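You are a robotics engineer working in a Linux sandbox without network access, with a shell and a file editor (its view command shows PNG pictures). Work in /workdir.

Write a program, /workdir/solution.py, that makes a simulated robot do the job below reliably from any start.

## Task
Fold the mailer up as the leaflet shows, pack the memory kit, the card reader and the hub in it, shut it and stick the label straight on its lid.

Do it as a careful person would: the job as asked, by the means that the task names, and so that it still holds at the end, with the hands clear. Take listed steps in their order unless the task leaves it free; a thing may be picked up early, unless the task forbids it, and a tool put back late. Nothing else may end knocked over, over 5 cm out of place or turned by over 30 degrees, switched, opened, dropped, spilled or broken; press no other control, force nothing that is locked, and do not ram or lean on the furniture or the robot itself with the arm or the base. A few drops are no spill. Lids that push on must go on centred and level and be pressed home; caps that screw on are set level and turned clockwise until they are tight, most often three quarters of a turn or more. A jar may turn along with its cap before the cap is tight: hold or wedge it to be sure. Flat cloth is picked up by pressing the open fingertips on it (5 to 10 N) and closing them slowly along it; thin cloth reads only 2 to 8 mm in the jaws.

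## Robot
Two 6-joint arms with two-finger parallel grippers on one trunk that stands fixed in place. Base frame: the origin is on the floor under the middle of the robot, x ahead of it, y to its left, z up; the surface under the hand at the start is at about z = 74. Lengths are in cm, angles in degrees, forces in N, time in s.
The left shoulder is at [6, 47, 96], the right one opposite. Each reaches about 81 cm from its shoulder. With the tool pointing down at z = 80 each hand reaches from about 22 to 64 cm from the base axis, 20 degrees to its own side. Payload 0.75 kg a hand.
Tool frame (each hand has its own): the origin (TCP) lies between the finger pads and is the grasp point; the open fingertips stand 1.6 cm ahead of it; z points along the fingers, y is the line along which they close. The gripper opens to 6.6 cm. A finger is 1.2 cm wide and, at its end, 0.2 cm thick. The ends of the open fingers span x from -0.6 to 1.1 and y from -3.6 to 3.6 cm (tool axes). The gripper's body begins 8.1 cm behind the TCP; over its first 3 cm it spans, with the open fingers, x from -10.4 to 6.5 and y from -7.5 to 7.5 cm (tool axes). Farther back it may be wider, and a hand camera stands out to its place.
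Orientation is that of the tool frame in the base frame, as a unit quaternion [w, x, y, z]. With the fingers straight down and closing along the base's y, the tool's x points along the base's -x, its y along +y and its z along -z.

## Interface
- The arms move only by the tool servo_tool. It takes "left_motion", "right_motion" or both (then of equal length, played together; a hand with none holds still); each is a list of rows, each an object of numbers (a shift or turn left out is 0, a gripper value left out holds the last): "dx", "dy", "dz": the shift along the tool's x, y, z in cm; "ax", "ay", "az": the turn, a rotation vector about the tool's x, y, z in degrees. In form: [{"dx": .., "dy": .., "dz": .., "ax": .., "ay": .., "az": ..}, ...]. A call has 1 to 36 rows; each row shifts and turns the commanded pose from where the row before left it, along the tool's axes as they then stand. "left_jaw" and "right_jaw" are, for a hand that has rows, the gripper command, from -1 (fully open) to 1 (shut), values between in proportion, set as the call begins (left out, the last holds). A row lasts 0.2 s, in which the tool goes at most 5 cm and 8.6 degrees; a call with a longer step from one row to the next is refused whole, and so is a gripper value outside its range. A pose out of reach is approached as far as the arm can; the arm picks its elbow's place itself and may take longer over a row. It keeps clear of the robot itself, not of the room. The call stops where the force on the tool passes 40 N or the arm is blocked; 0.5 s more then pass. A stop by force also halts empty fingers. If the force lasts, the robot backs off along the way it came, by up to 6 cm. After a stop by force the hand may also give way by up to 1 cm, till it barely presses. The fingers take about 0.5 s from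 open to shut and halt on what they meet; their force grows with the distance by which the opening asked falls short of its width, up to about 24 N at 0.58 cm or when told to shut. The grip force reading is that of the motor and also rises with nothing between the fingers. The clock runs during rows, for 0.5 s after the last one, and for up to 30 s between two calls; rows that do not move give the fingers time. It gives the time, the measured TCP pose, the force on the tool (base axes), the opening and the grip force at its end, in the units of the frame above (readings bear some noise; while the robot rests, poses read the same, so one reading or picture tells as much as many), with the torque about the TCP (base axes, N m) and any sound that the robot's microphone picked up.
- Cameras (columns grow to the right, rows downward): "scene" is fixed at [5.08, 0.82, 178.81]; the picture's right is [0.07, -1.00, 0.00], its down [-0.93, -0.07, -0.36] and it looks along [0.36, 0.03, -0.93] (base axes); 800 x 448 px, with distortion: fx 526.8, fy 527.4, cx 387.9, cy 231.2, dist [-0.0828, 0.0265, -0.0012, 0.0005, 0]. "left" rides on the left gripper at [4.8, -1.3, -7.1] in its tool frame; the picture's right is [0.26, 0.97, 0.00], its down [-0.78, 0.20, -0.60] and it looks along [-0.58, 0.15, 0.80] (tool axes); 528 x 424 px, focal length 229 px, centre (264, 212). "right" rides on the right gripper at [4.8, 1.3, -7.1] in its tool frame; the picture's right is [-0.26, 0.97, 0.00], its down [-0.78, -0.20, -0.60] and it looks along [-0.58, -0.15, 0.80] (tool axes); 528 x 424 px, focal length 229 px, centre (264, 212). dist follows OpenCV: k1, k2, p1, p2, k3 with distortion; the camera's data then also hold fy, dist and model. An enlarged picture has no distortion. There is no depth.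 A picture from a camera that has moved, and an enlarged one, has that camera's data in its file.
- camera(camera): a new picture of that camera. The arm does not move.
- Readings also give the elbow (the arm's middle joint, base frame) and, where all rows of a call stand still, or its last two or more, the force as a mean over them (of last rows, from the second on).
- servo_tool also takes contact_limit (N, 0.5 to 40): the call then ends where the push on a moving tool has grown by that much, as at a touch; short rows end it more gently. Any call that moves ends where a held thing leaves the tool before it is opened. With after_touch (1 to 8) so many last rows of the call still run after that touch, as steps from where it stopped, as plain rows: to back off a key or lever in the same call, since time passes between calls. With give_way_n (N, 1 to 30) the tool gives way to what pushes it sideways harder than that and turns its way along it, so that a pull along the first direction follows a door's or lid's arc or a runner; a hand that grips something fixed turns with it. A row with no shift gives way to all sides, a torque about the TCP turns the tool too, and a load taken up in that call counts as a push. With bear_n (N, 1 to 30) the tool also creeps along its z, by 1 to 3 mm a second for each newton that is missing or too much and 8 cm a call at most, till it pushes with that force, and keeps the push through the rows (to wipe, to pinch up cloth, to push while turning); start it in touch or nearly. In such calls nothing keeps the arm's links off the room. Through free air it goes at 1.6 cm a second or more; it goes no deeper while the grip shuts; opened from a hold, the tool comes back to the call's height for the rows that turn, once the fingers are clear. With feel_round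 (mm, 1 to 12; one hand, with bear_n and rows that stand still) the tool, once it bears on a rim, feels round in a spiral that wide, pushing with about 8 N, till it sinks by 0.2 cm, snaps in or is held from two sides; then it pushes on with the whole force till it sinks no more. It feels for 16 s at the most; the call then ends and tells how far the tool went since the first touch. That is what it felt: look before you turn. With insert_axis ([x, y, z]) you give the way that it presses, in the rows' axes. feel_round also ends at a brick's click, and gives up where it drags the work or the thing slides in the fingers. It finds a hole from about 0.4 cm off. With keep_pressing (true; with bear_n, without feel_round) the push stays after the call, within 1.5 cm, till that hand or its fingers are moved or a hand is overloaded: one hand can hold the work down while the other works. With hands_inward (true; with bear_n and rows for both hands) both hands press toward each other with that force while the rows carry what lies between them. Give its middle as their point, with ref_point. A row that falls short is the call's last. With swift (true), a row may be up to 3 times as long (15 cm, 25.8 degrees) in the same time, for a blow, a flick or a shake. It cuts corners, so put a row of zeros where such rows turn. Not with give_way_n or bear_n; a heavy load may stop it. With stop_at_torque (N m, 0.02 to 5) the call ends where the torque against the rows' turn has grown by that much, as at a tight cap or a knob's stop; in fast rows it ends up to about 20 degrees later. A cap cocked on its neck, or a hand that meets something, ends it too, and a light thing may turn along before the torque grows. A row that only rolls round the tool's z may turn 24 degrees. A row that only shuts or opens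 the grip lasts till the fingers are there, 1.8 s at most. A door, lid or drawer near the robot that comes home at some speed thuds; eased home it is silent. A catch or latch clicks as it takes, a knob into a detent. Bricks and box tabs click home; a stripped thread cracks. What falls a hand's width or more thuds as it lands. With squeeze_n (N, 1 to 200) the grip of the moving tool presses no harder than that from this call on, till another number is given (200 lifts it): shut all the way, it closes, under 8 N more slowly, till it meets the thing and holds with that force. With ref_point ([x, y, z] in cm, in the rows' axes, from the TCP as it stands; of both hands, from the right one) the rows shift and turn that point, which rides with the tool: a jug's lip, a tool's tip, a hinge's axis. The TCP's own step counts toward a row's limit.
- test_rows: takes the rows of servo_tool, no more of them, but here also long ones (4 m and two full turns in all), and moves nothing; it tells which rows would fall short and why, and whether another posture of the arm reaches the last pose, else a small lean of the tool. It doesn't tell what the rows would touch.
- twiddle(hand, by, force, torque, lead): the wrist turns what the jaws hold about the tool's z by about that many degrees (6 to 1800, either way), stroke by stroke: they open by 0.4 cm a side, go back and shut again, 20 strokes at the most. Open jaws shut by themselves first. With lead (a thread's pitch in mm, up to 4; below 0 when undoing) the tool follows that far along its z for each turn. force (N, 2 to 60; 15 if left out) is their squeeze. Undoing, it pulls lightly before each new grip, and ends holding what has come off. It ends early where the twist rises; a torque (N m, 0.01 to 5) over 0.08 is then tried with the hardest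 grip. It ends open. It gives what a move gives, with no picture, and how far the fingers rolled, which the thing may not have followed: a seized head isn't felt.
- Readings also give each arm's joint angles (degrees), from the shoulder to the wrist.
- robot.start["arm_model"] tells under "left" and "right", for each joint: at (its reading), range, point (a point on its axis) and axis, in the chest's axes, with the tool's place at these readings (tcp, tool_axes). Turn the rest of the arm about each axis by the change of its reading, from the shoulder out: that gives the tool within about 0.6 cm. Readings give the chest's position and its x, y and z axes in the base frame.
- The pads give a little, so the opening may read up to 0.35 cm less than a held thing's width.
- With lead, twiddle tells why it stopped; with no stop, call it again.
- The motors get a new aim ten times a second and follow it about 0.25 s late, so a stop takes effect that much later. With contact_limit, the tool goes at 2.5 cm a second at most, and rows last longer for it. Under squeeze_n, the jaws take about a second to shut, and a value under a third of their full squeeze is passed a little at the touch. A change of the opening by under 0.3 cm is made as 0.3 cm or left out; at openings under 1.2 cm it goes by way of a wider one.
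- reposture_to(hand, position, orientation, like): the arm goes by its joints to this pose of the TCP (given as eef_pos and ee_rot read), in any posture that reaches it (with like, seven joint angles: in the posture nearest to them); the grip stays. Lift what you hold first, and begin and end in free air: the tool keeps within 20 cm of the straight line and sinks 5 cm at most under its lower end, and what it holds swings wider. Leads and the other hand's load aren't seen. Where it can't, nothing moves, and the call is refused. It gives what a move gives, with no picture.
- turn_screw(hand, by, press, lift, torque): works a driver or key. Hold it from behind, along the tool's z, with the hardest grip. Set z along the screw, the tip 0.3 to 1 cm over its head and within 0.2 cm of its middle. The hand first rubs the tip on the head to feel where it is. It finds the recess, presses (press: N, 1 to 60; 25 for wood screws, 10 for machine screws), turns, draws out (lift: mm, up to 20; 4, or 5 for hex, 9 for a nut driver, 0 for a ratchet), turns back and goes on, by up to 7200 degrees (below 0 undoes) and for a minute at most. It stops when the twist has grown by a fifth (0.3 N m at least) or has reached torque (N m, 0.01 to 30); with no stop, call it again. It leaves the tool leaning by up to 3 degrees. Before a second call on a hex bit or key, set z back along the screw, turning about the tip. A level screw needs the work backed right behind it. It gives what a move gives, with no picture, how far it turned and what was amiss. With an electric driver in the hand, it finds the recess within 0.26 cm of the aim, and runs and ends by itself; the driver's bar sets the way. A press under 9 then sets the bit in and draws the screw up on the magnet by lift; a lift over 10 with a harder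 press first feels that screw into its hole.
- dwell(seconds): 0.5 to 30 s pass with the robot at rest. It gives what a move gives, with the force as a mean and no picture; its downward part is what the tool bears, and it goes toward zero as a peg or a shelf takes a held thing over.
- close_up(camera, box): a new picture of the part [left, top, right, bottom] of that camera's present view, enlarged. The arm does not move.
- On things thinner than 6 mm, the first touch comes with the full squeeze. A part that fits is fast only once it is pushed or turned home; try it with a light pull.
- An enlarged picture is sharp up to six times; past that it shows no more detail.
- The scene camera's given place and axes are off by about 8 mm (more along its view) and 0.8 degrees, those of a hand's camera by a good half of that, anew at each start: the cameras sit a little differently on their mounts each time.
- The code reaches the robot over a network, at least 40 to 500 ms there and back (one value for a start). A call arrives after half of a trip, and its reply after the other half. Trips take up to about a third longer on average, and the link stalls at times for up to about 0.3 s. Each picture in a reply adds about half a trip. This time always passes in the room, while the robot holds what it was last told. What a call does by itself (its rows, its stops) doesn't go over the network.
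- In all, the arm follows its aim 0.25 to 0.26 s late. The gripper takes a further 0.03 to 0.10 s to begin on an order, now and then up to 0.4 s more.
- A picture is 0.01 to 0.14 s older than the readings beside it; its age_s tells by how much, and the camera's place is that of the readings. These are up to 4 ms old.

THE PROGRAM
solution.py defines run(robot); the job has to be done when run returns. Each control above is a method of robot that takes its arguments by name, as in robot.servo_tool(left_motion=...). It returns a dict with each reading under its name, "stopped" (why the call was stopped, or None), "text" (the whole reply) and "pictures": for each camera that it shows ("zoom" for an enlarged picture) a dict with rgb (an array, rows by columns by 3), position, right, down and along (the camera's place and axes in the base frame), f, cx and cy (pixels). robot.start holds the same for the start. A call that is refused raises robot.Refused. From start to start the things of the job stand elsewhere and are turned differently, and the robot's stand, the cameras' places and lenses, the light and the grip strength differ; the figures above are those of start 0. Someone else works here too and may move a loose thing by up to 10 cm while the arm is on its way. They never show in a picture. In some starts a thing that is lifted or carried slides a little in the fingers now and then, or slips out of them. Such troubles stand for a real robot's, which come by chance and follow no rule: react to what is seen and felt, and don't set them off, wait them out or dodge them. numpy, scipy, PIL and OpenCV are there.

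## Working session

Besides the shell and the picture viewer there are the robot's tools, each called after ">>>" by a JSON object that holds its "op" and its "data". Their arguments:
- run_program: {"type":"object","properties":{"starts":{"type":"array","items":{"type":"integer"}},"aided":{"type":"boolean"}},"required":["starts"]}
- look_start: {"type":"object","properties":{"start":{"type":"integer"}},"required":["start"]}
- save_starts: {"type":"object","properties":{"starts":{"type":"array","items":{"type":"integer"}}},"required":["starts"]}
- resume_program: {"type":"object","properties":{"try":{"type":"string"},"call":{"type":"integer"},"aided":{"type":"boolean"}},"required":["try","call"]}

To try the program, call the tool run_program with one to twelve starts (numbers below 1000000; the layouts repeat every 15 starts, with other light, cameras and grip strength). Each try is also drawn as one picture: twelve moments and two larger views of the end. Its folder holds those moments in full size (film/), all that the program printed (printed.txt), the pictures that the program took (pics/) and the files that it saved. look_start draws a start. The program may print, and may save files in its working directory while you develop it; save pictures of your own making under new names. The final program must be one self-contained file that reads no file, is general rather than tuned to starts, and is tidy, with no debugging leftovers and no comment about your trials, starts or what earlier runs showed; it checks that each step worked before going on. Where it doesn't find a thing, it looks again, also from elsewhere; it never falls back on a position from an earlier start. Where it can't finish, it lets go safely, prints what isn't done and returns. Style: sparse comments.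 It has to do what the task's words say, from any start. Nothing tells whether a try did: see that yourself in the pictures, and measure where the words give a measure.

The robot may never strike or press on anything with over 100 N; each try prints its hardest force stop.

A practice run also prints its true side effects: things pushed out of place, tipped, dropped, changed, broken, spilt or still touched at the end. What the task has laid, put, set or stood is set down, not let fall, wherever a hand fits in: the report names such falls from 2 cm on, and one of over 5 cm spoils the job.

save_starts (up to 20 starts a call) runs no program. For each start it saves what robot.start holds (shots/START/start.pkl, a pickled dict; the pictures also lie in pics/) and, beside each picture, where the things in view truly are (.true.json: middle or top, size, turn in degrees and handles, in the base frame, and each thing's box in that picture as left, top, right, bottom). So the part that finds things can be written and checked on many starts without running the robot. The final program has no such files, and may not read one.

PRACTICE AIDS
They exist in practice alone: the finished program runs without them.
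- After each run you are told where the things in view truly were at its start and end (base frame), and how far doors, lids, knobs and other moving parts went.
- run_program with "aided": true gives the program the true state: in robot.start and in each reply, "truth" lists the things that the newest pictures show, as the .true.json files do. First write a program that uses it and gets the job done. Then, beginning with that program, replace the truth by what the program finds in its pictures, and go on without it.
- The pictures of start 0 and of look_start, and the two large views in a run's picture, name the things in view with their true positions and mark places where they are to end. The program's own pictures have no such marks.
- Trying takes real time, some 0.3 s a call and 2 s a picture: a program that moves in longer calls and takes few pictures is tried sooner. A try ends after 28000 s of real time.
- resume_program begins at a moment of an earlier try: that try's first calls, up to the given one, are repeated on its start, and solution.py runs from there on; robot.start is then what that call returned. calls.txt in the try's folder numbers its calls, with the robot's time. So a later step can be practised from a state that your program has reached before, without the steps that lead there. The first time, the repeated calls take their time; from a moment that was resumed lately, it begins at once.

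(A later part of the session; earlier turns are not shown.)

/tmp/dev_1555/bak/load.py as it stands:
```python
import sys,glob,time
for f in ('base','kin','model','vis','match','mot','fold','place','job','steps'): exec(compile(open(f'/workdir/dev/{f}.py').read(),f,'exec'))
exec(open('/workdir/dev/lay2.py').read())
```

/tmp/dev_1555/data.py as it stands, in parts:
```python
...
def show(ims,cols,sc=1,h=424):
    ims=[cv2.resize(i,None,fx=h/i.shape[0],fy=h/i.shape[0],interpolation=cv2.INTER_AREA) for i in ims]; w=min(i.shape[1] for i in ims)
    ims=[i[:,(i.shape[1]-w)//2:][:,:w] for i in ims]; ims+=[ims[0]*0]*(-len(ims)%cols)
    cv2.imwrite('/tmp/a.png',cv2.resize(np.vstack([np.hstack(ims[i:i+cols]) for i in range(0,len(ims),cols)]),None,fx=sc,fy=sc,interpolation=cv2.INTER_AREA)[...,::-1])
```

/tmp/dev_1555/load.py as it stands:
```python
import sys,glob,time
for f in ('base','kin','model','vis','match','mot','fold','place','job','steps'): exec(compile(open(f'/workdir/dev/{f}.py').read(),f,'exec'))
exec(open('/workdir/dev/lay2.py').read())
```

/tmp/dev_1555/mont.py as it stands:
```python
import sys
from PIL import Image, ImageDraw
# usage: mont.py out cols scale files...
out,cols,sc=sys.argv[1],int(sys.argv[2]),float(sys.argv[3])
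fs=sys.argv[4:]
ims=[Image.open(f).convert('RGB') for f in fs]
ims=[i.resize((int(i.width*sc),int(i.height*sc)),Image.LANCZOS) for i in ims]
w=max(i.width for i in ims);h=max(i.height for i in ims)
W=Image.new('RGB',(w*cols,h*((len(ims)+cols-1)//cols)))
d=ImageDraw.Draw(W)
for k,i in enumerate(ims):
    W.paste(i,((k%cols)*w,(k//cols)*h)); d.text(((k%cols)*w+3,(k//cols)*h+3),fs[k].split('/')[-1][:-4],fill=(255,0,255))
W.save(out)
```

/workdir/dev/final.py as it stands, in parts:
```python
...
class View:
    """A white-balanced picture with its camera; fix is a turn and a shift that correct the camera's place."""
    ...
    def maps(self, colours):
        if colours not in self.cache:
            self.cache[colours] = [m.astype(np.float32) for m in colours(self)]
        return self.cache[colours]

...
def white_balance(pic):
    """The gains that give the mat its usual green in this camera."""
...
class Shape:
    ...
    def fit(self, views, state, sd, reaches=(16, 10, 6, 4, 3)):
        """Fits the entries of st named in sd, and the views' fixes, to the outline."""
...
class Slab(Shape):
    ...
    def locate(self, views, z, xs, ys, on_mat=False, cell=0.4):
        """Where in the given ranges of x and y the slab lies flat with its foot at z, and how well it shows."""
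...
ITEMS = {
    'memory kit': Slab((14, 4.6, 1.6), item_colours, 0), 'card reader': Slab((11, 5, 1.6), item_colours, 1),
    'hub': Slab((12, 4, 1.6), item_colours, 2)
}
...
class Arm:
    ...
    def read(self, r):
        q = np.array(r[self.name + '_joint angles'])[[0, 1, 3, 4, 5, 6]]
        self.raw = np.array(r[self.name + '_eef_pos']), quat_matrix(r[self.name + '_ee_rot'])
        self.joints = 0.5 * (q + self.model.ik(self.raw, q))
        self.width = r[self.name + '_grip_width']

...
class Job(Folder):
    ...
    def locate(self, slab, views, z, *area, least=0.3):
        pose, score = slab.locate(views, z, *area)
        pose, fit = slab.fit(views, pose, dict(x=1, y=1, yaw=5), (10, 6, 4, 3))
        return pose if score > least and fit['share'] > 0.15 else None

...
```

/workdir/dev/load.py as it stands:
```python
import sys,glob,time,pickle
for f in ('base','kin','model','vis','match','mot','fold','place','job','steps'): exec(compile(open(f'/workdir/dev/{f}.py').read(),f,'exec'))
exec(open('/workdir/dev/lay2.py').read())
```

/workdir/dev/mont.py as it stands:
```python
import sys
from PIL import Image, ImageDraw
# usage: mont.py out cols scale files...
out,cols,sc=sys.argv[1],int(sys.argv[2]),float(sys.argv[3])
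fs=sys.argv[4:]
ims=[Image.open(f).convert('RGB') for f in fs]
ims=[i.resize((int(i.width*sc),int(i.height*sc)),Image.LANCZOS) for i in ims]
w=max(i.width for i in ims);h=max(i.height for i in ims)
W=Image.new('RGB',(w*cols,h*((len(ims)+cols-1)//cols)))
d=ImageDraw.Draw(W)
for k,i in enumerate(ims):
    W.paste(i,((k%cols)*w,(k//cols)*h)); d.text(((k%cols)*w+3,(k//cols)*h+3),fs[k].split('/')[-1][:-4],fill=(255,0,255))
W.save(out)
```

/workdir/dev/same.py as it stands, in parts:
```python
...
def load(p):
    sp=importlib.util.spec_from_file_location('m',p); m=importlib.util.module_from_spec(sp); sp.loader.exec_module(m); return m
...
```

```bash
cd /workdir; ls runs/125_start193/pics/*.png | tail -40; tail -50 runs/125_start193/calls.txt | cut -c1-160; cat dev/vis.py dev/match.py
```

```text
runs/125_start193/pics/572_left.png
runs/125_start193/pics/573_right.png
runs/125_start193/pics/574_zoom.png
runs/125_start193/pics/597_left.png
runs/125_start193/pics/598_right.png
runs/125_start193/pics/599_zoom.png
runs/125_start193/pics/602_left.png
runs/125_start193/pics/604_left.png
runs/125_start193/pics/611_left.png
runs/125_start193/pics/623_left.png
runs/125_start193/pics/625_left.png
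runs/125_start193/pics/626_right.png
runs/125_start193/pics/627_zoom.png
runs/125_start193/pics/630_left.png
runs/125_start193/pics/632_left.png
runs/125_start193/pics/639_left.png
runs/125_start193/pics/650_left.png
runs/125_start193/pics/652_left.png
runs/125_start193/pics/653_right.png
runs/125_start193/pics/654_zoom.png
runs/125_start193/pics/658_left.png
runs/125_start193/pics/660_left.png
runs/125_start193/pics/662_left.png
runs/125_start193/pics/664_left.png
runs/125_start193/pics/666_left.png
runs/125_start193/pics/668_left.png
runs/125_start193/pics/670_left.png
runs/125_start193/pics/672_left.png
runs/125_start193/pics/674_left.png
runs/125_start193/pics/676_left.png
runs/125_start193/pics/678_left.png
runs/125_start193/pics/680_left.png
runs/125_start193/pics/682_left.png
runs/125_start193/pics/684_left.png
runs/125_start193/pics/686_left.png
runs/125_start193/pics/688_left.png
runs/125_start193/pics/690_left.png
runs/125_start193/pics/692_left.png
runs/125_start193/pics/694_left.png
runs/125_start193/pics/696_left.png
593 1089.7 s servo_tool
594 1089.9 s camera
595 1092.0 s servo_tool
596 1092.2 s camera
597 1092.5 s camera
598 1092.8 s close_up
599 1096.6 s servo_tool
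600 1099.5 s servo_tool
601 1099.7 s camera
602 1101.3 s servo_tool
603 1101.5 s camera
604 1105.1 s servo_tool
605 1105.3 s camera
606 1107.3 s servo_tool
607 1107.5 s camera
608 1109.7 s servo_tool
609 1109.9 s camera
610 1113.7 s servo_tool
611 1113.9 s camera
612 1115.5 s servo_tool
613 1115.8 s camera
614 1119.2 s servo_tool
615 1119.4 s camera
616 1121.4 s servo_tool
617 1121.6 s camera
618 1123.6 s servo_tool
619 1123.8 s camera
620 1127.6 s servo_tool
621 1127.8 s camera
622 1129.4 s servo_tool
623 1129.6 s camera
624 1133.1 s servo_tool
625 1133.2 s camera
626 1135.3 s servo_tool
627 1135.5 s camera
628 1137.5 s servo_tool
629 1137.7 s camera
630 1141.6 s servo_tool
631 1141.8 s camera
632 1143.4 s servo_tool
633 1143.6 s camera
634 1147.0 s servo_tool
635 1147.2 s camera
636 1149.2 s servo_tool
637 1149.4 s camera
638 1151.4 s servo_tool
639 1151.6 s camera
640 1153.6 s servo_tool
641 1155.1 s servo_tool
642 1156.8 s servo_tool
TABLE=74.
def ramp(x,a,b): return np.clip((x-a)/(b-a),0,1)
class View:
    """A white-balanced picture with its camera; fix is a turn and a shift that correct the camera's place."""
    def __init__(s,pic,gain=1,sd=(.8,.8)):
        s.pic=pic; s.pos0=s.pivot=np.array(pic['position'],float); s.fix=np.zeros(6); s.sd=np.repeat(sd,3); s.cache={}
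        u,_,vt=np.linalg.svd(np.array([pic['right'],pic['down'],pic['along']],float).T); s.R0=u@vt
        raw=cv2.GaussianBlur(pic['rgb'].astype(np.float32),(0,0),.8); im=(raw+8)*np.float32(gain)
        clipped=ramp(raw[...,0],244,251)*ramp(im[...,1]-im[...,2],14,26); im[...,0]=np.maximum(im[...,0],1.1*im[...,1]*clipped)
        s.red=np.log(im[...,0]/im[...,1]); s.blue=np.log(im[...,2]/im[...,1]); s.im=im-8; s.shape=im.shape[:2]; s.hidden=np.zeros(s.shape,np.uint8)
        s.lit=ramp(s.im.max(2),28,42); s.mat=ramp(s.red,-.03,-.08)*ramp(s.red,-.6,-.45)*ramp(s.blue,.12,.05)*s.lit
        greens=s.im[...,1][(s.red<-.09)&(s.im[...,1]>90)]; s.level=np.percentile(greens,75) if len(greens)>3000 else 160
    def maps(s,colours):
        if colours not in s.cache: s.cache[colours]=[m.astype(np.float32) for m in colours(s)]
        return s.cache[colours]
    def place(s,fix=None):
        fix=s.fix if fix is None else fix; S=cv2.Rodrigues(np.radians(fix[:3]))[0]
        return s.pivot+S@(s.pos0-s.pivot)+fix[3:],S@s.R0
    def local(s,P,fix=None):
        p,R=s.place(fix); return (P-p)@R
    def pixel(s,Q):
        c=s.pic; z=np.maximum(Q[...,2],.5); x,y=Q[...,0]/z,Q[...,1]/z
        if 'dist' in c:
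            k1,k2,p1,p2,k3=c['dist']; r=np.minimum(x*x+y*y,1.5); k=1+r*(k1+r*(k2+r*k3))
            x,y=x*k+2*p1*x*y+p2*(r+2*x*x),y*k+p1*(r+2*y*y)+2*p2*x*y
        return np.stack([c['cx']-.5+c['f']*x,c['cy']-.5+c.get('fy',c['f'])*y],-1)
    def project(s,P,fix=None): return s.pixel(s.local(P,fix))
    def sample(s,im,px):
        px=np.asarray(px,np.float32); q=px.reshape(len(px),-1,2)
        return cv2.remap(im,q[...,0],q[...,1],cv2.INTER_LINEAR).reshape(px.shape[:-1]+im.shape[2:])
    def fill(s,mask,P,value=1):
        Q=s.local(P); near=Q[:,2]<1
        if near.all(): return
        if near.any():
            a,b=Q[near][:,None],Q[~near][None]
            Q=np.vstack([Q[~near],(a+(b-a)*((1-a[...,2])/(b[...,2]-a[...,2]))[...,None]).reshape(-1,3)])
        cv2.fillConvexPoly(mask,cv2.convexHull(np.int32(np.round(s.pixel(Q)*8))),value,shift=3)
def white_balance(pic):
    """The gains that give the mat its usual green in this camera."""
    v=View(pic); Q=v.local(np.array([(x,y,TABLE) for x in range(22,60) for y in range(-45,56)])); px=v.pixel(Q[Q[:,2]>5])
    green,red,blue=(v.sample(im,px) for im in(v.im[...,1],v.red,v.blue)); lit=(green>80)&(green<248)
    mat=lit&(np.abs(red-np.percentile(red[lit],20))<.04)
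    return np.exp([-.145-np.median(red[mat]),0,-.08-np.median(blue[mat])])
def card_colours(v):
    """How much each pixel looks like the thing, how much like its background, and a signal that falls across its edge."""
    reddish=ramp(v.red,-.02,.03)*ramp(v.red,.55,.45); card=reddish*ramp(v.blue,-.04,-.09)*ramp(v.blue,-.75,-.6)*v.lit
    return card,v.mat,v.im[...,0]-v.im[...,1]
def hues(v):
    """The colours that tell the three items apart, and those that they share: orange print and glare."""
    bright=v.im[...,1]/v.level; tint=v.blue+.7*v.red
    red=ramp(v.red,.08,.15)*ramp(tint,0,.07); blue=ramp(v.blue,.08,.15)*ramp(tint,0,.05)*(1-red)
    cyan=ramp(v.red,-.13,-.2)*ramp(v.blue,-.02,.03)*(1-blue)*ramp(bright,.6,.8)
    gold=ramp(v.blue-.5*np.minimum(bright-1,0),-.3,-.38)*ramp(bright,.45,.55)
    return red*v.lit,blue*v.lit,np.maximum(gold*ramp(v.blue+4.5*v.red,.05,-.05),cyan),np.maximum(gold,ramp(bright,1.1,1.2)*ramp(v.blue,-.18,-.12))
def item_colours(v):
    vivid=np.max(v.maps(hues),0); brown=ramp(v.red,.15,.25)*ramp(v.blue,-.1,-.2)
    return vivid,(1-vivid)*np.maximum(ramp(v.im[...,1],45,60),brown),vivid*100
def label_colours(v):
    white=ramp(v.im.min(2)/v.level,.95,1.08)*ramp(np.hypot(v.red,v.blue),.13,.08)
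    return white,(1-white)*ramp(v.im[...,1],45,60),v.im.min(2)
def tray_colours(v): return 1-v.mat,v.mat,v.im[...,0]-v.im[...,1]
class Shape:
    """Flat parts of one thickness, to be matched with their outline in pictures."""
    def __init__(s,parts,thick,colours):
        s.parts=[np.array(p,float) for p in parts]; s.thick=thick; s.colours=colours; edges=[]
        for i,A in enumerate(s.parts):
            for a,b in zip(A,np.roll(A,-1,0)):
                L=np.linalg.norm(b-a); k=max(1,int(L/.45)); t=(b-a)/L; o=np.array([t[1],-t[0]]); o*=np.sign(o@(a-A.mean(0)))
                edges+=[(i,*(a+(b-a)*(j+.5)/k),*t,*o) for j in range(k)]
        s.edges=np.array(edges)
    def frames(s,st): return (Rz(st['yaw'])@Rv([st.get('roll',0),st.get('pitch',0),0]))[None],np.array([[st['x'],st['y'],st['z']]])
    def mask(s,view,st):
        mask=np.zeros(view.shape,np.uint8)
        for A,R,t in zip(s.parts,*s.frames(st)): view.fill(mask,np.array([(u,v,w) for u,v in A for w in(0,s.thick)])@R.T+t)
        return mask
    def outline(s,view,st):
        R,t=s.frames(st); E=s.edges; i=E[:,0].astype(int); z=np.zeros((len(i),1))
        def world(p): return np.einsum('nij,nj->ni',R[i],p)+t[i]
        p=np.hstack([E[:,1:3],z+s.thick/2]); Q=view.local(world(p)); px=view.pixel(Q)
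        d=view.project(world(p+.1*np.hstack([E[:,3:5],z])))-px
        n=np.c_[d[:,1],-d[:,0]]/(np.linalg.norm(d,axis=1)[:,None]+1e-9)
        n*=np.sign(((view.project(world(p+.1*np.hstack([E[:,5:7],z])))-px)*n).sum(1)+1e-9)[:,None]
        p[:,2]+=s.thick/2*np.sign(((view.project(world(p+[0,0,.1]))-px)*n).sum(1)); px=view.project(world(p))
        mask=s.mask(view,st).astype(np.float32); h,w=mask.shape
        ok=(Q[:,2]>2)&(px>3).all(1)&(px<[w-4,h-4]).all(1)&(view.sample(mask,px[:,None]+n[:,None]*np.array([2,3.5])[:,None]).max(1)<.3)
        return i[ok],p[ok],px[ok],n[ok],Q[ok,2]/view.pic['f']
    def find_edges(s,view,px,n,reach):
        k=np.arange(-reach-4,reach+5.); line=px[:,None]+n[:,None]*k[:,None]; j=np.arange(4,len(k)-4); r=np.arange(len(px))
        inside,outside,signal=(view.sample(im,line) for im in view.maps(s.colours))
        score=np.minimum((inside[:,j-2]+inside[:,j-3])/2,(outside[:,j+2]+outside[:,j+3])/2)
        best=((score>.6)*((signal[:,j-1]-signal[:,j+1])+30)/(1+(k[j]/reach)**2*2)).argmax(1)
        w=best[:,None]+4+np.arange(-2,3); g=np.maximum(signal[r[:,None],w-1]-signal[r[:,None],w+1],0)**2+1e-6
        return (g*k[w]).sum(1)/g.sum(1),score[r,best]>.6
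    def fit(s,views,st,sd,reaches=(16,10,6,4,3)):
        """Fits the entries of st named in sd, and the views' fixes, to the outline."""
        keys=list(sd); st={**dict.fromkeys(keys,0.),**st}; m=len(keys)
        x0=np.r_[[st[k] for k in keys],np.concatenate([v.fix for v in views])]; x=x0.copy()
        prior=np.r_[[sd[k] for k in keys],np.concatenate([v.sd for v in views])]
        def state(x): return {**st,**dict(zip(keys,map(float,x)))}
        def residual(x):
            R,t=s.frames(state(x)); errors=[]
            for v,fix,(i,p,px,n,noise) in zip(views,x[m:].reshape(-1,6),found):
                P=np.einsum('nij,nj->ni',R[i],p)+t[i]; errors.append(((v.project(P,fix)-px)*n).sum(1)/noise)
            return np.concatenate(errors)
        for reach in reaches:
            found=[]; total=0
            for v in views:
                i,p,px,n,size=s.outline(v,state(x)); total+=len(i)
                d,ok=s.find_edges(v,px,n,reach) if len(i) else (np.zeros(0),np.zeros(0,bool))
                found.append((i[ok],p[ok],(px+n*d[:,None])[ok],n[ok],np.hypot(.5,.04/size[ok])))
            r=residual(x); J=np.array([(residual(x+e)-r)/.01 for e in np.eye(len(x))*.01]).T; dx=np.zeros(len(x))
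            for _ in range(6):
                w=1/(1+((r+J@dx)/(reach/2.5))**2)/(reach/3)**2/4
                H=J.T@(J*w[:,None])+np.diag(prior**-2.); dx=-np.linalg.solve(H,J.T@(w*r)+(x-x0)/prior**2)
            x+=dx
            for k,v in enumerate(views): v.fix=x[m+6*k:m+6*k+6].copy()
        r=residual(x); hits=int((np.abs(r)<2).sum())
        rms=np.sqrt(np.mean(np.minimum(r*r,9))) if len(r) else 9
        return state(x),dict(hits=hits,share=hits/max(total,1),rms=rms,found=found)
    def search(s,views,st,span,turn,step=1.):
        """The best place on a grid about st: the thing's colour inside the outline, the background's outside."""
        c=np.array([st['x'],st['y'],TABLE]); R,t=s.frames(st); probes=[]
        for v in views:
            i,p,_,n,_=s.outline(v,st); k=slice(None,None,max(1,len(i)//90)); inside,outside,_=v.maps(s.colours)
            if not len(i): continue
            P=(np.einsum('nij,nj->ni',R[i],p)+t[i])[k]; d=n[k]@v.place()[1][:,:2].T*.7*step
            probes.append((v,inside-outside,np.vstack([P-d,P+d])-c,np.repeat([1.,-1],len(P))))
        if not probes: return st
        g=np.arange(-span,span+.01,step); shifts=np.array([(x,y,0) for x in g for y in g]); best=(-1e9,0,0)
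        for a in np.arange(-turn,turn+.01,3*step):
            score=sum(v.sample(im,v.project((P@Rz(a).T+c)[None]+shifts[:,None]))@sign for v,im,P,sign in probes)
            best=max(best,(score.max(),a,score.argmax()))
        return {**st,'x':st['x']+shifts[best[2],0],'y':st['y']+shifts[best[2],1],'yaw':st['yaw']+best[1]}
class Slab(Shape):
    def __init__(s,size,colours,hue=None):
        s.half=np.array(size[:2])/2; s.hue=hue; super().__init__([s.half*[(-1,-1),(1,-1),(1,1),(-1,1)]],size[2],colours)
    def evidence(s,v):
        """For each pixel: how like this very slab it is, how like the mat, and whether it can be judged at all."""
        inside,outside,_=v.maps(s.colours)
        own=inside if s.hue is None else .3*inside+1.7*v.maps(hues)[s.hue]-sum(v.maps(hues)[:3])
        return np.dstack([own,v.mat,inside+outside]).astype(np.float32)
    def locate(s,views,z,xs,ys,on_mat=False,cell=.4):
        """Where in the given ranges of x and y the slab lies flat with its foot at z, and how well it shows."""
        x,y=np.meshgrid(np.arange(xs[0]-16,xs[1]+16,cell),np.arange(ys[0]-16,ys[1]+16,cell),indexing='ij'); total=0; best=(-9,0,0)
        for v in views:
            Q=v.local(np.stack([x,y,x*0+z+s.thick*.8],-1)); total=total+v.sample(s.evidence(v),np.where(Q[...,2:]>2,v.pixel(Q),-9))
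        own,mat=(total[...,k]/np.maximum(total[...,2],1) for k in(0,1))
        mat=cv2.morphologyEx(np.uint8(mat>.7),cv2.MORPH_OPEN,np.ones((9,9)))
        if mat.any(): cv2.fillConvexPoly(mat,cv2.convexHull(cv2.findNonZero(mat)),1)
        grid=np.stack(np.meshgrid(*[np.arange(-10,10.01,cell)]*2,indexing='ij'),-1); allowed=(x>xs[0])&(x<xs[1])&(y>ys[0])&(y<ys[1])&(mat>=on_mat)
        for yaw in range(-180,0,4):
            d=(np.abs(grid@Rz(yaw)[:2,:2])-s.half).max(2); kernels=[np.float32(k/k.sum()) for k in((d<0)&(d>-1.2),(d>.2)&(d<1.6))]
            score=np.where(allowed,cv2.filter2D(own,-1,kernels[0])-cv2.filter2D(np.maximum(own,0),-1,kernels[1]),-9)
            best=max(best,(score.max(),yaw,score.argmax()))
        return dict(x=x.flat[best[2]],y=y.flat[best[2]],z=z,yaw=best[1]),best[0]
class Mailer(Shape):
    def __init__(s):
        super().__init__([p[3] for p in PANELS.values()],.3,card_colours); u,v=np.abs(s.edges[:,1]),s.edges[:,2]
        s.corners=[np.array([(u,v,w) for u,v in A for w in(0,.3)]) for A in s.parts]
        s.edges=s.edges[~((u>22.6)&(np.abs(np.abs(v)-2.8)<1.2)|(v<-11.7)&(u<1.3))]
    def frames(s,st):
        G=Rz(st['yaw']); c=np.array([st['x'],st['y'],TABLE]); T=panel_frames(st)
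        return np.array([G@T[n][0] for n in PANELS]),np.array([G@T[n][1]+c for n in PANELS])
class Sketch:
    """A coarse copy of a view, to score how well a folded mailer explains its colours and shades."""
    def __init__(s,view,k=4):
        def small(im): return cv2.resize(im.astype(np.float32),None,fx=1/k,fy=1/k,interpolation=cv2.INTER_AREA)
        card,mat,_=view.maps(card_colours); green=np.maximum(view.im[...,1],20); s.view=view; s.k=k
        s.card=small(card); s.ground=small(np.maximum(mat,(1-card)*(1-view.hidden)*ramp(green/view.level,.6,.8))); s.shade=small(card*np.log(green/view.level))/(s.card+1e-3)
        y,x=(np.indices(s.card.shape,np.float32)+.5)*k; s.x=(x-view.pic['cx'])/view.pic['f']; s.y=(y-view.pic['cy'])/view.pic['f']
        s.layers={}; s.eye=view.place()
    def layer(s,i,R,t):
        key=i,R.tobytes(),t.tobytes()
        if key not in s.layers:
            R,t=s.eye[1].T@R,(t-s.eye[0])@s.eye[1]; Q=MAILER.corners[i]@R.T+t; px=(s.view.pixel(Q)+.5)/s.k-.5
            mask=np.zeros(s.card.shape,np.uint8); cv2.fillConvexPoly(mask,cv2.convexHull(np.int32(px*16)),1,shift=4)
            at=np.flatnonzero(mask); n=R[:,2]/(R[:,2]@t+.15+1e-6)
            nearness=n[0]*s.x.flat[at]+n[1]*s.y.flat[at]+n[2]
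            s.layers[key]=at,np.clip(nearness,1/Q[:,2].max(),1/max(Q[:,2].min(),1))
        return s.layers[key]
    def misfit(s,frames):
        """The pixels on the wrong side of the outline, the spread of shades within each panel, and steep panels that look too bright."""
        near=np.zeros(s.card.size,np.float32); part=np.zeros(s.card.size,np.intp)
        for i,(R,t) in enumerate(zip(*frames)):
            at,z=s.layer(i,R,t); front=z>near[at]; at=at[front]; near[at]=z[front]; part[at]=i+1
        at=np.flatnonzero(part); part=part[at]; card,shade=s.card.flat[at],s.shade.flat[at]
        mean=np.bincount(part,card*shade)/(np.bincount(part,card)+1e-3)
        R,t=frames; up=R[:,2,2]*np.sign(((s.eye[0]-t)*R[:,:,2]).sum(1)); glare=shade-np.interp(up,[.1,.4,.7],[-.32,-.15,.4])[part-1]
        uneven=np.minimum(np.abs(shade-mean[part])*1.5+np.maximum(glare,0)*4,.9)
        return s.card.sum()-card.sum()+s.ground.flat[at].sum()+card@uneven
MAILER=Mailer(); LABEL=Slab((6,8,0),label_colours); TRAY=Slab((17,24,.8),tray_colours)
ITEMS={'memory kit':Slab((14,4.6,1.6),item_colours,0),'card reader':Slab((11,5,1.6),item_colours,1),'hub':Slab((12,4,1.6),item_colours,2)}
FINGER=np.array([[1.59,1.56,-2],[.81,.04,1.68],[-.17,0,1.6],[-1.42,.33,-2]])
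def finger_outline(width):
    out=[]
    for side in(1,-1):
        for a,b,n,t0,t1 in zip(FINGER,FINGER[1:],(16,5,16),(0,.15,0),(1,.9,1)):
            out+=[[*((a+(b-a)*t+[0,width/2,0])*[1,side,1]),*((b-a)*[1,side,1]),side] for t in t0+(t1-t0)*(np.arange(n)+.5)/n]
    return np.array(out)
MOUNT_SD=np.repeat([.4,.5],3)
def fit_mount(view,grey,eye,width):
    """How the hand camera sits on the gripper, from the open fingers' dark outline; returns the fix and its residual function."""
    S=finger_outline(width); x=np.zeros(6); r=np.arange(len(S)); grey=np.float32(grey/np.percentile(grey,70))
    proj=lambda x,P:view.pixel((P-eye[0]-x[3:])@Rv(x[:3])@eye[1])
    for reach in(44,36,30,20,12,8,5,3):
        px=proj(x,S[:,:3]); t=proj(x,S[:,:3]+.01*S[:,3:6])-px; n=np.c_[-t[:,1],t[:,0]]*S[:,6:]; n/=np.linalg.norm(n,axis=1)[:,None]
        k=np.arange(-reach-4,reach+5.); g=view.sample(grey,px[:,None]+n[:,None]*k[:,None]); j=np.arange(4,len(k)-4)
        step=(g[:,j+2]-g[:,j-2])*(g[:,j-3]<.58)*(g[:,j+3]>.62); best=(step/(1+(k[j]/reach)**2)).argmax(1)
        w=best[:,None]+4+np.arange(-2,3); e=np.maximum(g[r[:,None],w+1]-g[r[:,None],w-1],0)**2+1e-9
        ok=step[r,best]>.18; px=px+n*((e*k[w]).sum(1)/e.sum(1))[:,None]
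        res=lambda x,ok=ok,px=px,n=n:((proj(x,S[ok,:3])-px[ok])*n[ok]).sum(1)/.7
        fit=least_squares(lambda x:np.r_[res(x),x/MOUNT_SD],x,loss='soft_l1',f_scale=reach/3,max_nfev=8); x=fit.x
    return x,res
RANGES=dict(front=(0,96),back=(0,96),lid=(-60,96),flap=(0,104),outer=(0,92),top=(-10,96),inner=(0,110),ear=(-72,112),wing=(0,120))
def usual_folds():
    """Groups of hinges and the angles at which they are apt to rest together."""
    out=[dict(back=b,lid=l) for b,l in((0,0),(0,20),(4,45),(30,45),(60,0),(70,-36),(86,-38),(90,50),(90,90))]
    out+=[dict(front=f,earFL=e,earFR=e) for f,e in((0,0),(45,0),(70,0),(86,-8),(92,-35))]
    rolls=(0,0,0),(0,0,14),(0,0,35),(33,0,18),(50,5,30),(52,30,45),(52,55,60),(70,70,80),(90,85,95)
    return out+[{'outer'+n:a,'top'+n:b,'inner'+n:c} for n in'LR' for a,b,c in rolls]
def match_folds(views,before,expected):
    """The mailer's place and the angles of its hinges; those that the pictures leave open stay as expected."""
    hoped={**before,**expected}; start=[v.fix.copy() for v in views]
    loose={k:(1 if k in expected else .5 if before[k] else .05)/(4 if k[:3]=='top' else 1) for k in HINGES}
    def refine(st,slack,reaches):
        for v,fix in zip(views,start): v.fix=fix.copy()
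        st=MAILER.fit(views,st,dict(x=1,y=1,yaw=3,**{k:slack*loose[k] for k in HINGES}),reaches)[0]
        return {k:0. if k in HINGES and abs(a)<1 else a for k,a in st.items()}
    def surprise(k,a):
        if k in expected: return min(abs(a-hoped[k])*1.5,abs(a-before[k])*1.5+10,40)
        return min(abs(a-before[k])*(2 if before[k] else 10),150)
    def cost(st):
        frames=MAILER.frames(st); return sum(k.misfit(frames) for k in sketches)+sum(surprise(k,st[k]) for k in HINGES)
    sketches=[Sketch(v) for v in views]
    places=[refine(MAILER.search(views,hoped,span,turn),2,(16,10,6,4)) for span,turn in((2,12),(12,39))]
    st=min(hoped,*places,key=cost)
    for _ in range(2):
        st=refine(st,3,(10,6,4)); sketches=[Sketch(v) for v in views]
        for change in usual_folds(): st=min(st,{**st,**change},key=cost)
        for k in HINGES:
            low,high=RANGES[k.rstrip('FBLR')]; children=[n for n in HINGES if PANELS[n][0]==k and n[:3] in('lid','top','inn','fla')]
            st=min([st]+[{**st,k:a} for a in(before[k],hoped[k],*np.linspace(low,high,17))],key=cost)
            nudges=[d for d in(0,-6,-3,3,6) if low-1<st[k]+d<high+1 or not d]
            options=[{**st,k:st[k]+d,**{n:st[n]-d*follow for n in children}} for d in nudges for follow in(0,1)]; st=min(options,key=cost)
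    return refine(st,4,(6,4,3))
```

View /workdir/runs/125_start193/film.png

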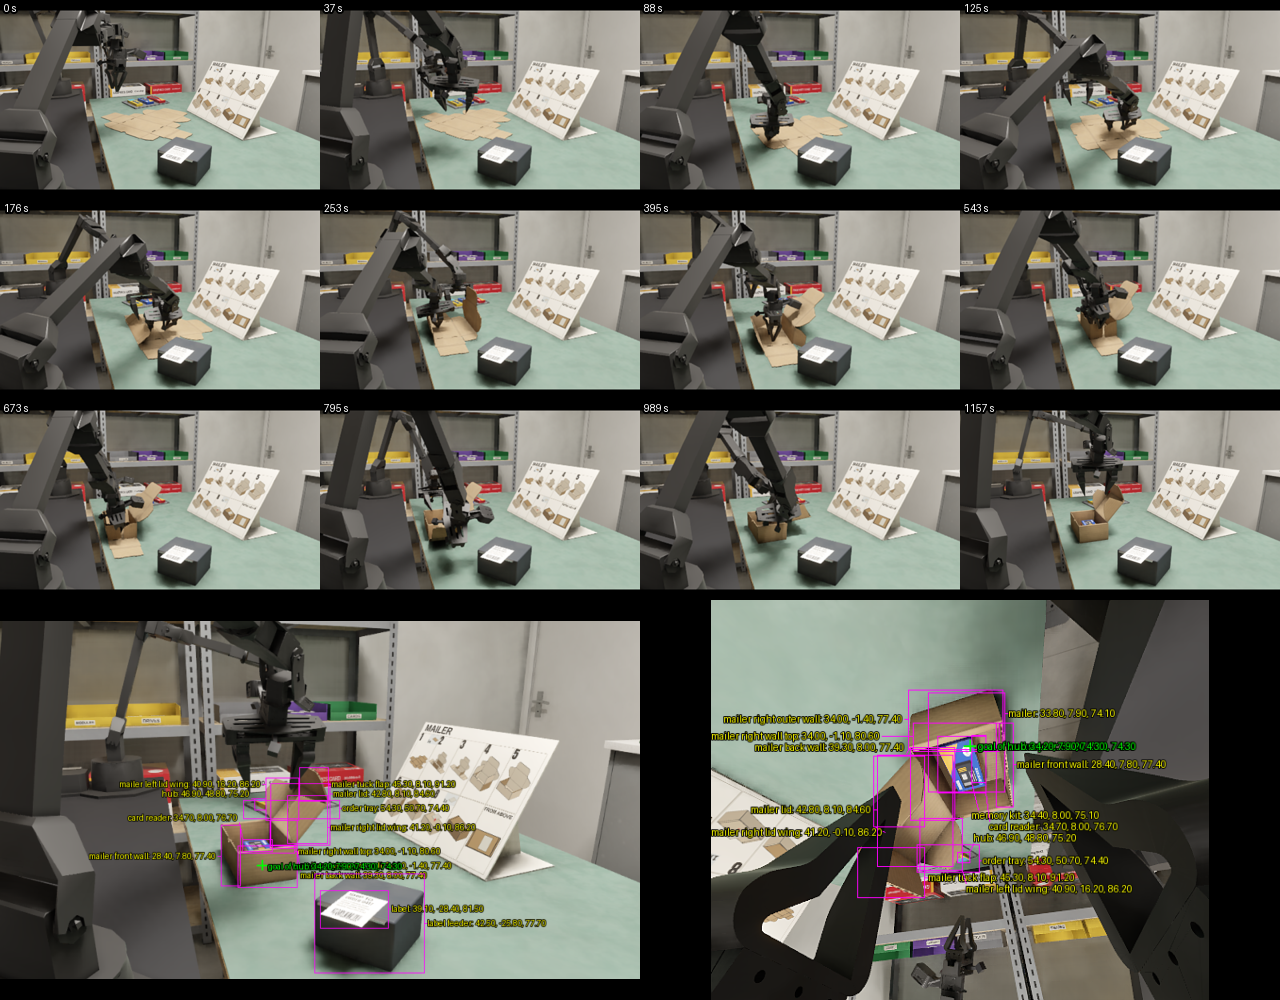

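```bash
cd /workdir/runs/125_start193/pics; python /workdir/dev/mont.py /tmp/m.png 3 1 658_left.png 660_left.png 662_left.png 664_left.png 666_left.png 668_left.png; cat 660_left.json; cat /workdir/dev/data.py; cat /workdir/dev/v10.py
```

```text
{"position": [44.77, 54.01, 88.28], "right": [0.886, 0.4608, -0.052], "down": [0.404, -0.7118, 0.5746], "along": [0.2277, -0.5301, -0.8168], "f": 228.6, "cx": 264.0, "cy": 212.0, "age_s": 0.038}exec(open('/workdir/dev/load.py').read())
import os,json
ST=pickle.load(open('/workdir/shots/3/start.pkl','rb')); CH={h:Chain(ST['arm_model'][h],np.array(ST['chest position'])) for h in HANDS}
def records(path):
    f=open(path,'rb')
    while True:
        try: yield pickle.load(f)
        except EOFError: return
class Run:
    def __init__(s,name):
        s.dir=glob.glob('/workdir/runs/%s*'%name)[0]; s.name=s.dir.split('/')[-1]; R=list(records(s.dir+'/data.pkl')); s.raw={r[1]:r for r in R if r[0]=='view'}
        s.obs=[SimpleNamespace(why=r[1],views=r[2],st=r[3],exp=r[4],true=r[5],seen=r[6]) for r in R if r[0]=='obs']; s.slabs=[r for r in R if r[0]=='slab']; s.all=R
        S=pickle.load(open('/workdir/shots/%d/start.pkl'%(int(s.name.split('start')[1])%15),'rb'))['pictures']
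        s.gain={}
        for c in('scene','left','right'):
            d=json.load(open(s.dir+'/pics/000_%s.json'%c)) if os.path.exists(s.dir+'/pics/000_%s.json'%c) else None
            s.gain[c]=white_balance({**d,'rgb':cv2.imread(s.dir+'/pics/000_%s.png'%c)[...,::-1]} if d else S[c])
    def view(s,n):
        _,_,why,pic,pos0,R0,pivot,fix,sd,q=s.raw[n]; cam='scene' if q is None else s.cam(n); v=View({**pic,'rgb':cv2.imdecode(pic['rgb'],1)},s.gain[cam]); v.cam=cam; v.pos0,v.R0,v.pivot,v.fix,v.sd,v.q,v.n=pos0,R0,pivot,fix.copy(),sd,q,n; L=[r for r in s.all if r[0]=='state'][0][2]['label']; v.fill(v.hidden,FEEDER@Rz(L['yaw']).T+[L['x'],L['y'],TABLE]); return v
    def cam(s,n):
        r=s.raw[n]
        if 'cam' in r[3]: return r[3]['cam']
        return min(HANDS,key=lambda h:np.linalg.norm(CH[h].fk(r[9])[0]-r[4]))
    def views(s,o): return [s.view(n) for n in o.views]
def draw(v,st,sc=1,shape=None,im=None):
    im=cv2.resize(v.pic['rgb'],None,fx=sc,fy=sc) if im is None else im; i,p,px,n,_=(shape or MAILER).outline(v,st)
    for q in px: cv2.circle(im,tuple(np.int32(((q+.5)*sc-.5)*8)),6,(255,0,255),-1,cv2.LINE_AA,3)
    return im
def wire(v,st,im=None):
    im=v.pic['rgb'].copy() if im is None else im
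    for A,R,t in zip(MAILER.parts,*MAILER.frames(st)): cv2.polylines(im,[np.int32(v.project(np.c_[A,np.full(len(A),.15)]@R.T+t)*8)],True,(255,0,255),1,cv2.LINE_AA,3)
    return im
def show(ims,cols,sc=1,h=424):
    ims=[cv2.resize(i,None,fx=h/i.shape[0],fy=h/i.shape[0],interpolation=cv2.INTER_AREA) for i in ims]; w=min(i.shape[1] for i in ims)
    ims=[i[:,(i.shape[1]-w)//2:][:,:w] for i in ims]; ims+=[ims[0]*0]*(-len(ims)%cols)
    cv2.imwrite('/tmp/a.png',cv2.resize(np.vstack([np.hstack(ims[i:i+cols]) for i in range(0,len(ims),cols)]),None,fx=sc,fy=sc,interpolation=cv2.INTER_AREA)[...,::-1])
exec(open('/workdir/dev/data.py').read())
for name in sys.argv[1:]:
    r=Run(name); out=[]; st=None
    for x in r.all:
        if x[0]=='obs': st=x[3]
        if x[0]=='slab' and x[2]=='locate' and x[1] in ITEMS and st and r.raw[x[3][0]][2]=='look_in_box':
            V=[r.view(n) for n in x[3]]; cx,cy=st['x'],st['y']; pose,score=ITEMS[x[1]].locate(V,x[4]['z'],(cx-4,cx+4),(cy-5,cy+5))
            out.append('%s%d:%.2f%s'%(x[1][0],len(V),score,'' if np.hypot(x[5]['centre'][0]-cx,x[5]['centre'][1]-cy)<5 else '(out)'))
    print(name,*out,flush=True)
```

View /tmp/m.png

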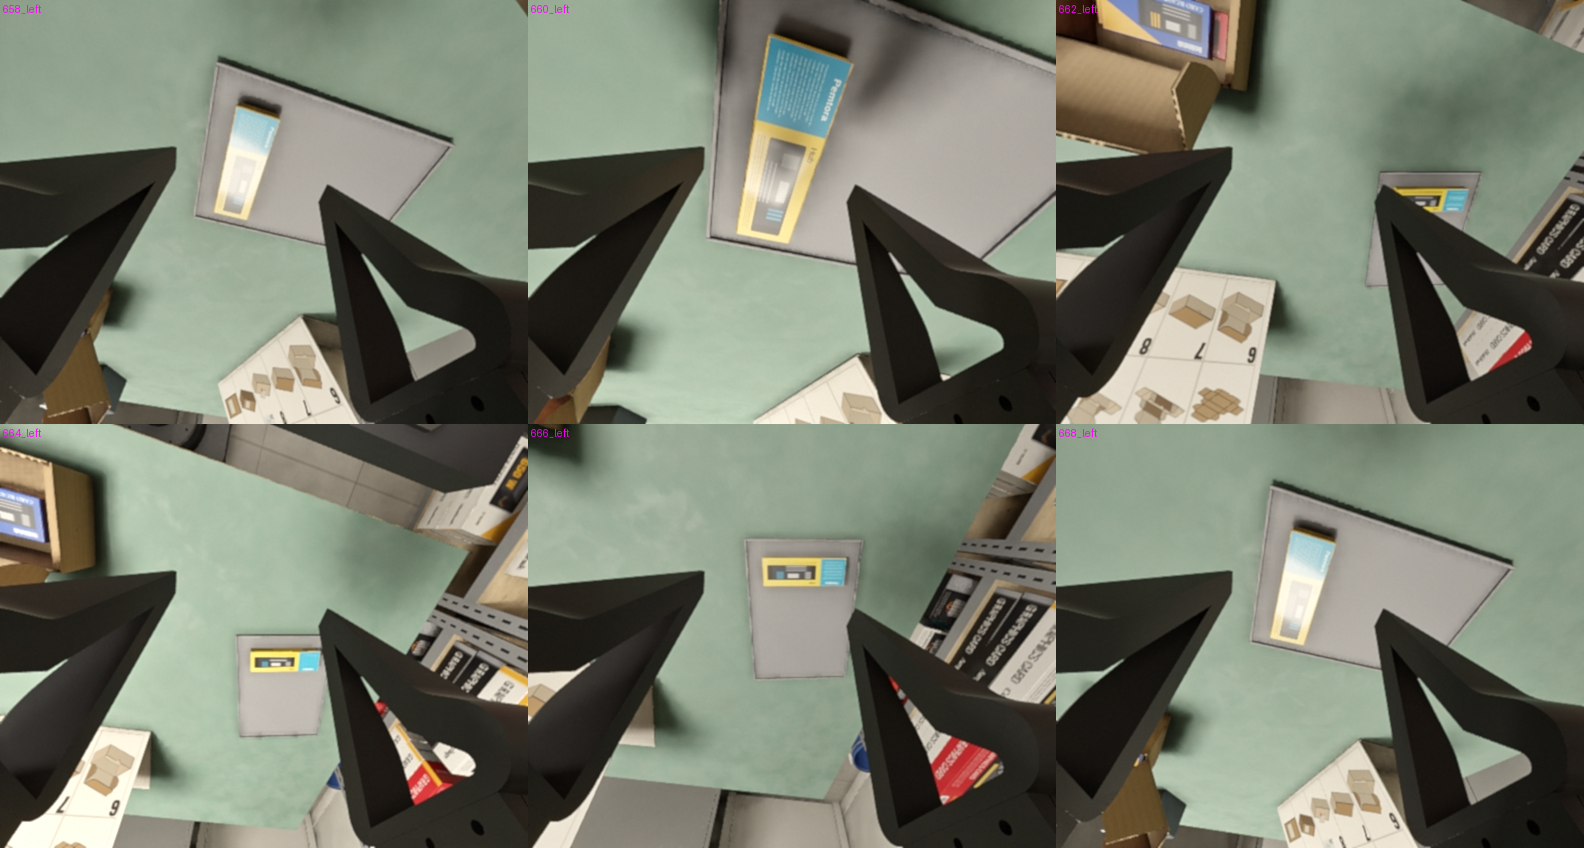

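```bash
cd /workdir/dev; cat > v11.py <<'E'
exec(open('/workdir/dev/data.py').read())
D='/workdir/runs/125_start193/pics/'
def pic(n): return {**json.load(open(D+n+'.json')),'rgb':cv2.imread(D+n+'.png')[...,::-1].copy()}
g=white_balance(pic('000_left')); print(g)
ims=[]
for n in('658_left','660_left','670_left'):
    v=View(pic(n),g); print(v.level); ins,out,_=v.maps(item_colours)
    ims+=[v.pic['rgb'],np.uint8(np.dstack([ins,out,out*0])*255),np.uint8(np.dstack(v.maps(hues)[2:]+[v.maps(hues)[1]])*255)]
    v.sd=np.repeat((3,2),3)
    pose,sc=ITEMS['hub'].locate([v],74.4,(40,55),(40,56)); print(pose,sc); v.sd=np.repeat((.1,.05),3)
    p,f=ITEMS['hub'].fit([v],pose,dict(x=1.5,y=1.5,yaw=6,z=.15),(20,12,8,5,3)); print(p,f['hits'],f['share'],f['rms'])
v=View(pic('660_left'),g)
for x,y in((245,230),(235,200),(240,150),(275,180),(265,225),(270,80),(400,180),(200,180)): print((x,y),v.pic['rgb'][y,x],v.red[y,x].round(2),v.blue[y,x].round(2),(v.im[y,x,1]/v.level).round(2))
show(ims,3)
E
python v11.py
```

```text
[0.95687175 1.         1.04738498]
174.14267
{'x': np.float64(45.59999999999992), 'y': np.float64(47.999999999999915), 'z': 74.4, 'yaw': -76} 0.33987927
{'x': 45.69442559273322, 'y': 47.56240233108245, 'yaw': -77.80333510644131, 'z': 74.23066151100275} 37 0.5441176470588235 1.513589208888446
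190.6478
{'x': np.float64(46.39999999999992), 'y': np.float64(48.39999999999991), 'z': 74.4, 'yaw': -76} 0.3211068
{'x': 46.41241664689793, 'y': 47.966507564186344, 'yaw': -74.99121828812011, 'z': 74.26758194577025} 16 0.23529411764705882 1.9378715554059738
190.53505
{'x': np.float64(46.39999999999992), 'y': np.float64(48.39999999999991), 'z': 74.4, 'yaw': -76} 0.31817505
{'x': 46.30756477966665, 'y': 47.89218257204627, 'yaw': -76.6056117183922, 'z': 74.26327073794566} 17 0.25 1.9573266520662933
(245, 230) [166 158 148] 0.0 -0.01 0.83
(235, 200) [216 210 200] -0.02 -0.0 1.07
(240, 150) [164 156 138] 0.01 -0.07 0.84
(275, 180) [231 208 138] 0.06 -0.34 1.09
(265, 225) [251 229 159] 0.04 -0.3 1.18
(270, 80) [ 72 125 137] -0.51 0.13 0.69
(400, 180) [182 177 168] -0.02 -0.0 0.92
(200, 180) [174 168 160] -0.01 -0.0 0.88
```

View /tmp/a.png

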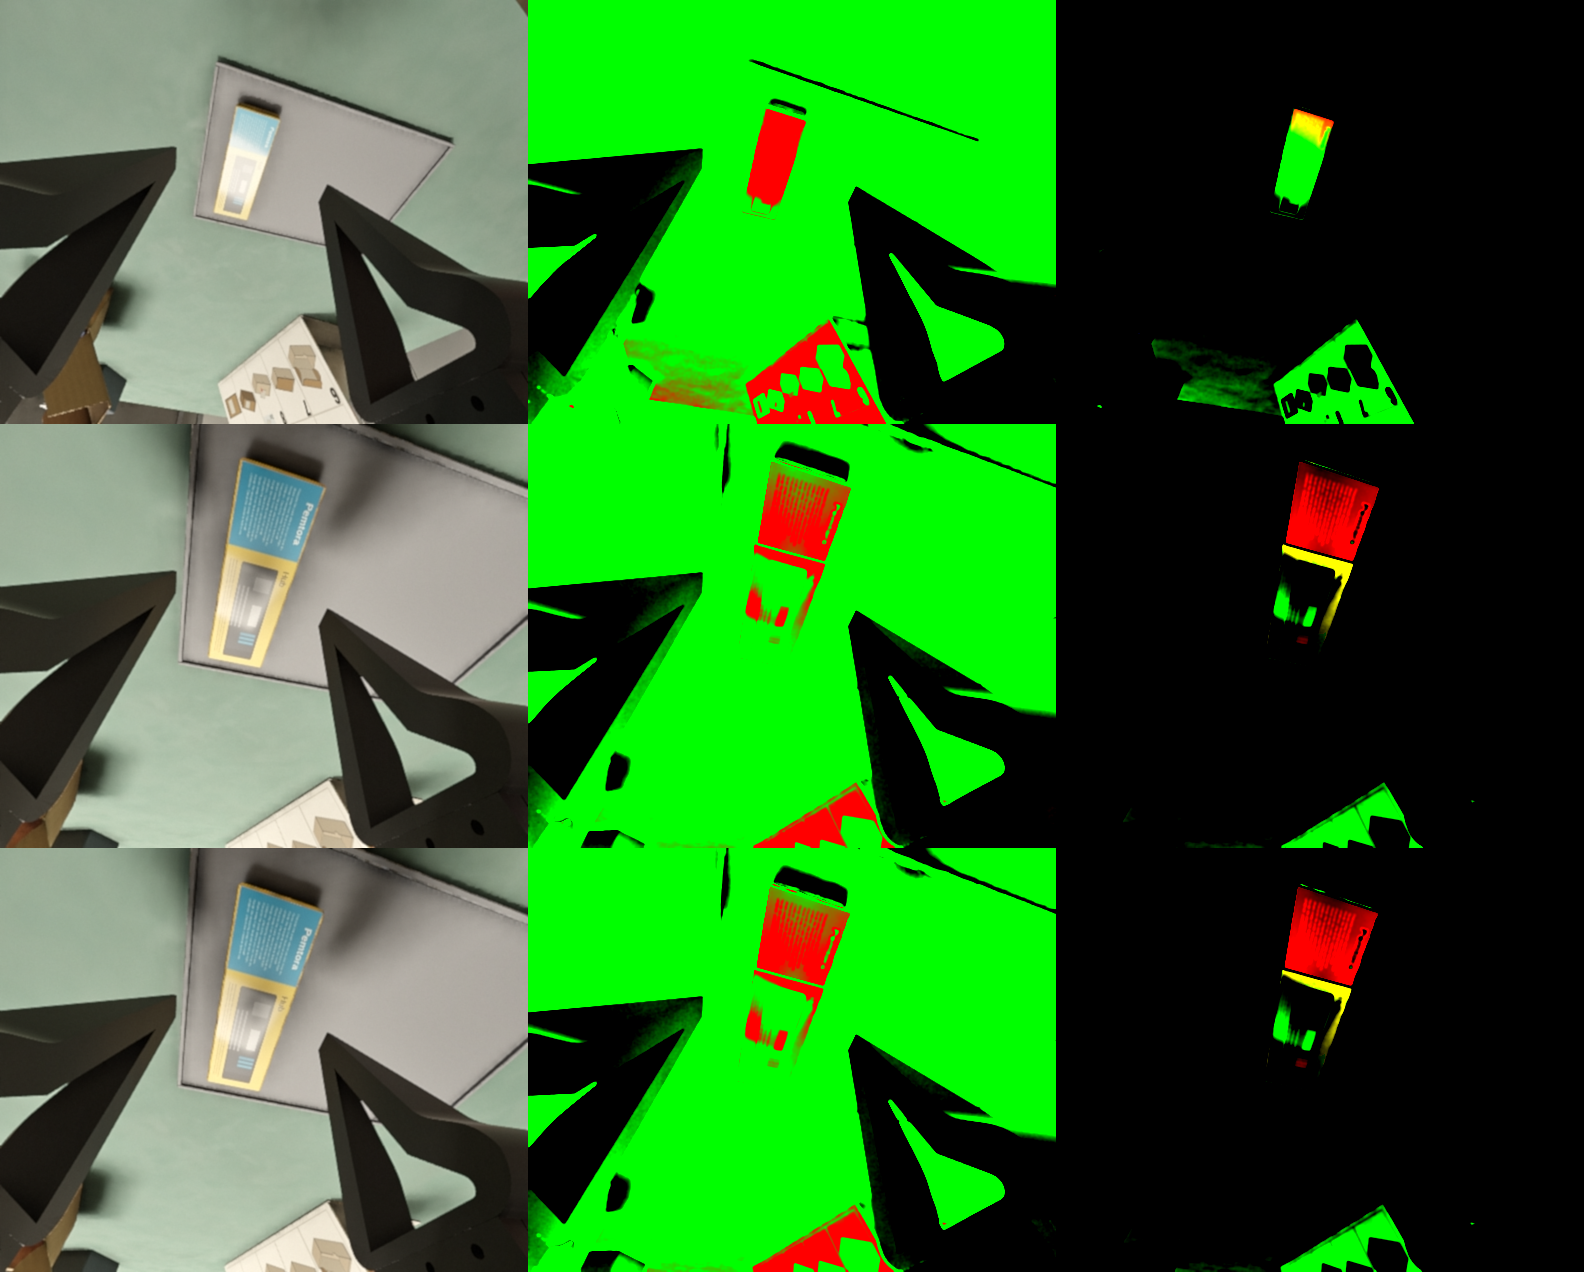

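```bash
cd /workdir/dev; cat v9.py; cat load.py; grep -n "slab" ex.py | head; ls ../runs/*/data.pkl | wc -l;  ls ../runs/1[01]*/data.pkl ../runs/120*/data.pkl | xargs -n1 dirname | xargs -n1 basename | tr '\n' ' '
```

```text
exec(open('/workdir/dev/data.py').read())
for name in sys.argv[1:]:
    r=Run(name); out=[]
    for i,o in enumerate(r.obs):
        V=r.views(o); st=match_folds(V,o.st,o.exp); fit=MAILER.fit(V,st,dict(x=.1),(3,))[1]
        K=[Sketch(v) for v in V]; fr=MAILER.frames(st); m=sum(k.misfit(fr) for k in K)/sum(k.card.sum() for k in K)
        out.append('%s:%.2f/%.2f'%(o.why[:7],fit['share'],m))
    print(name,*out,flush=True)
import sys,glob,time,pickle
for f in ('base','kin','model','vis','match','mot','fold','place','job','steps'): exec(compile(open(f'/workdir/dev/{f}.py').read(),f,'exec'))
exec(open('/workdir/dev/lay2.py').read())
32:def _slab_fit(s,views,st,*a):
34:    log('   fit',caller(('_slab_fit',)),name,fmt(out[0]),'%d %.2f'%(out[1]['hits'],out[1]['share']),'true',brief(JOB.robot.things.get(name)))
35:    dump('slab',name,caller(('_slab_fit',)),[v.n for v in views],st,JOB.robot.things.get(name)); return out
36:Slab.fit=_slab_fit
125
100_start128 101_start128 102_start128 103_start128 104_start135 104_start136 104_start137 104_start138 104_start139 104_start140 104_start141 104_start142 104_start143 104_start145 104_start146 104_start149 105_start140 106_start151 106_start153 106_start154 106_start155 106_start156 106_start157 106_start158 106_start159 106_start160 106_start161 106_start162 106_start163 107_start153 111_start153 112_start153 113_start153 114_start153 115_start153 116_start153 117_start153 118_start153 119_start153 120_start165 120_start166 120_start167 120_start168 120_start169 120_start170 120_start171 120_start172 120_start173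 120_start174 120_start177 120_start179 
```

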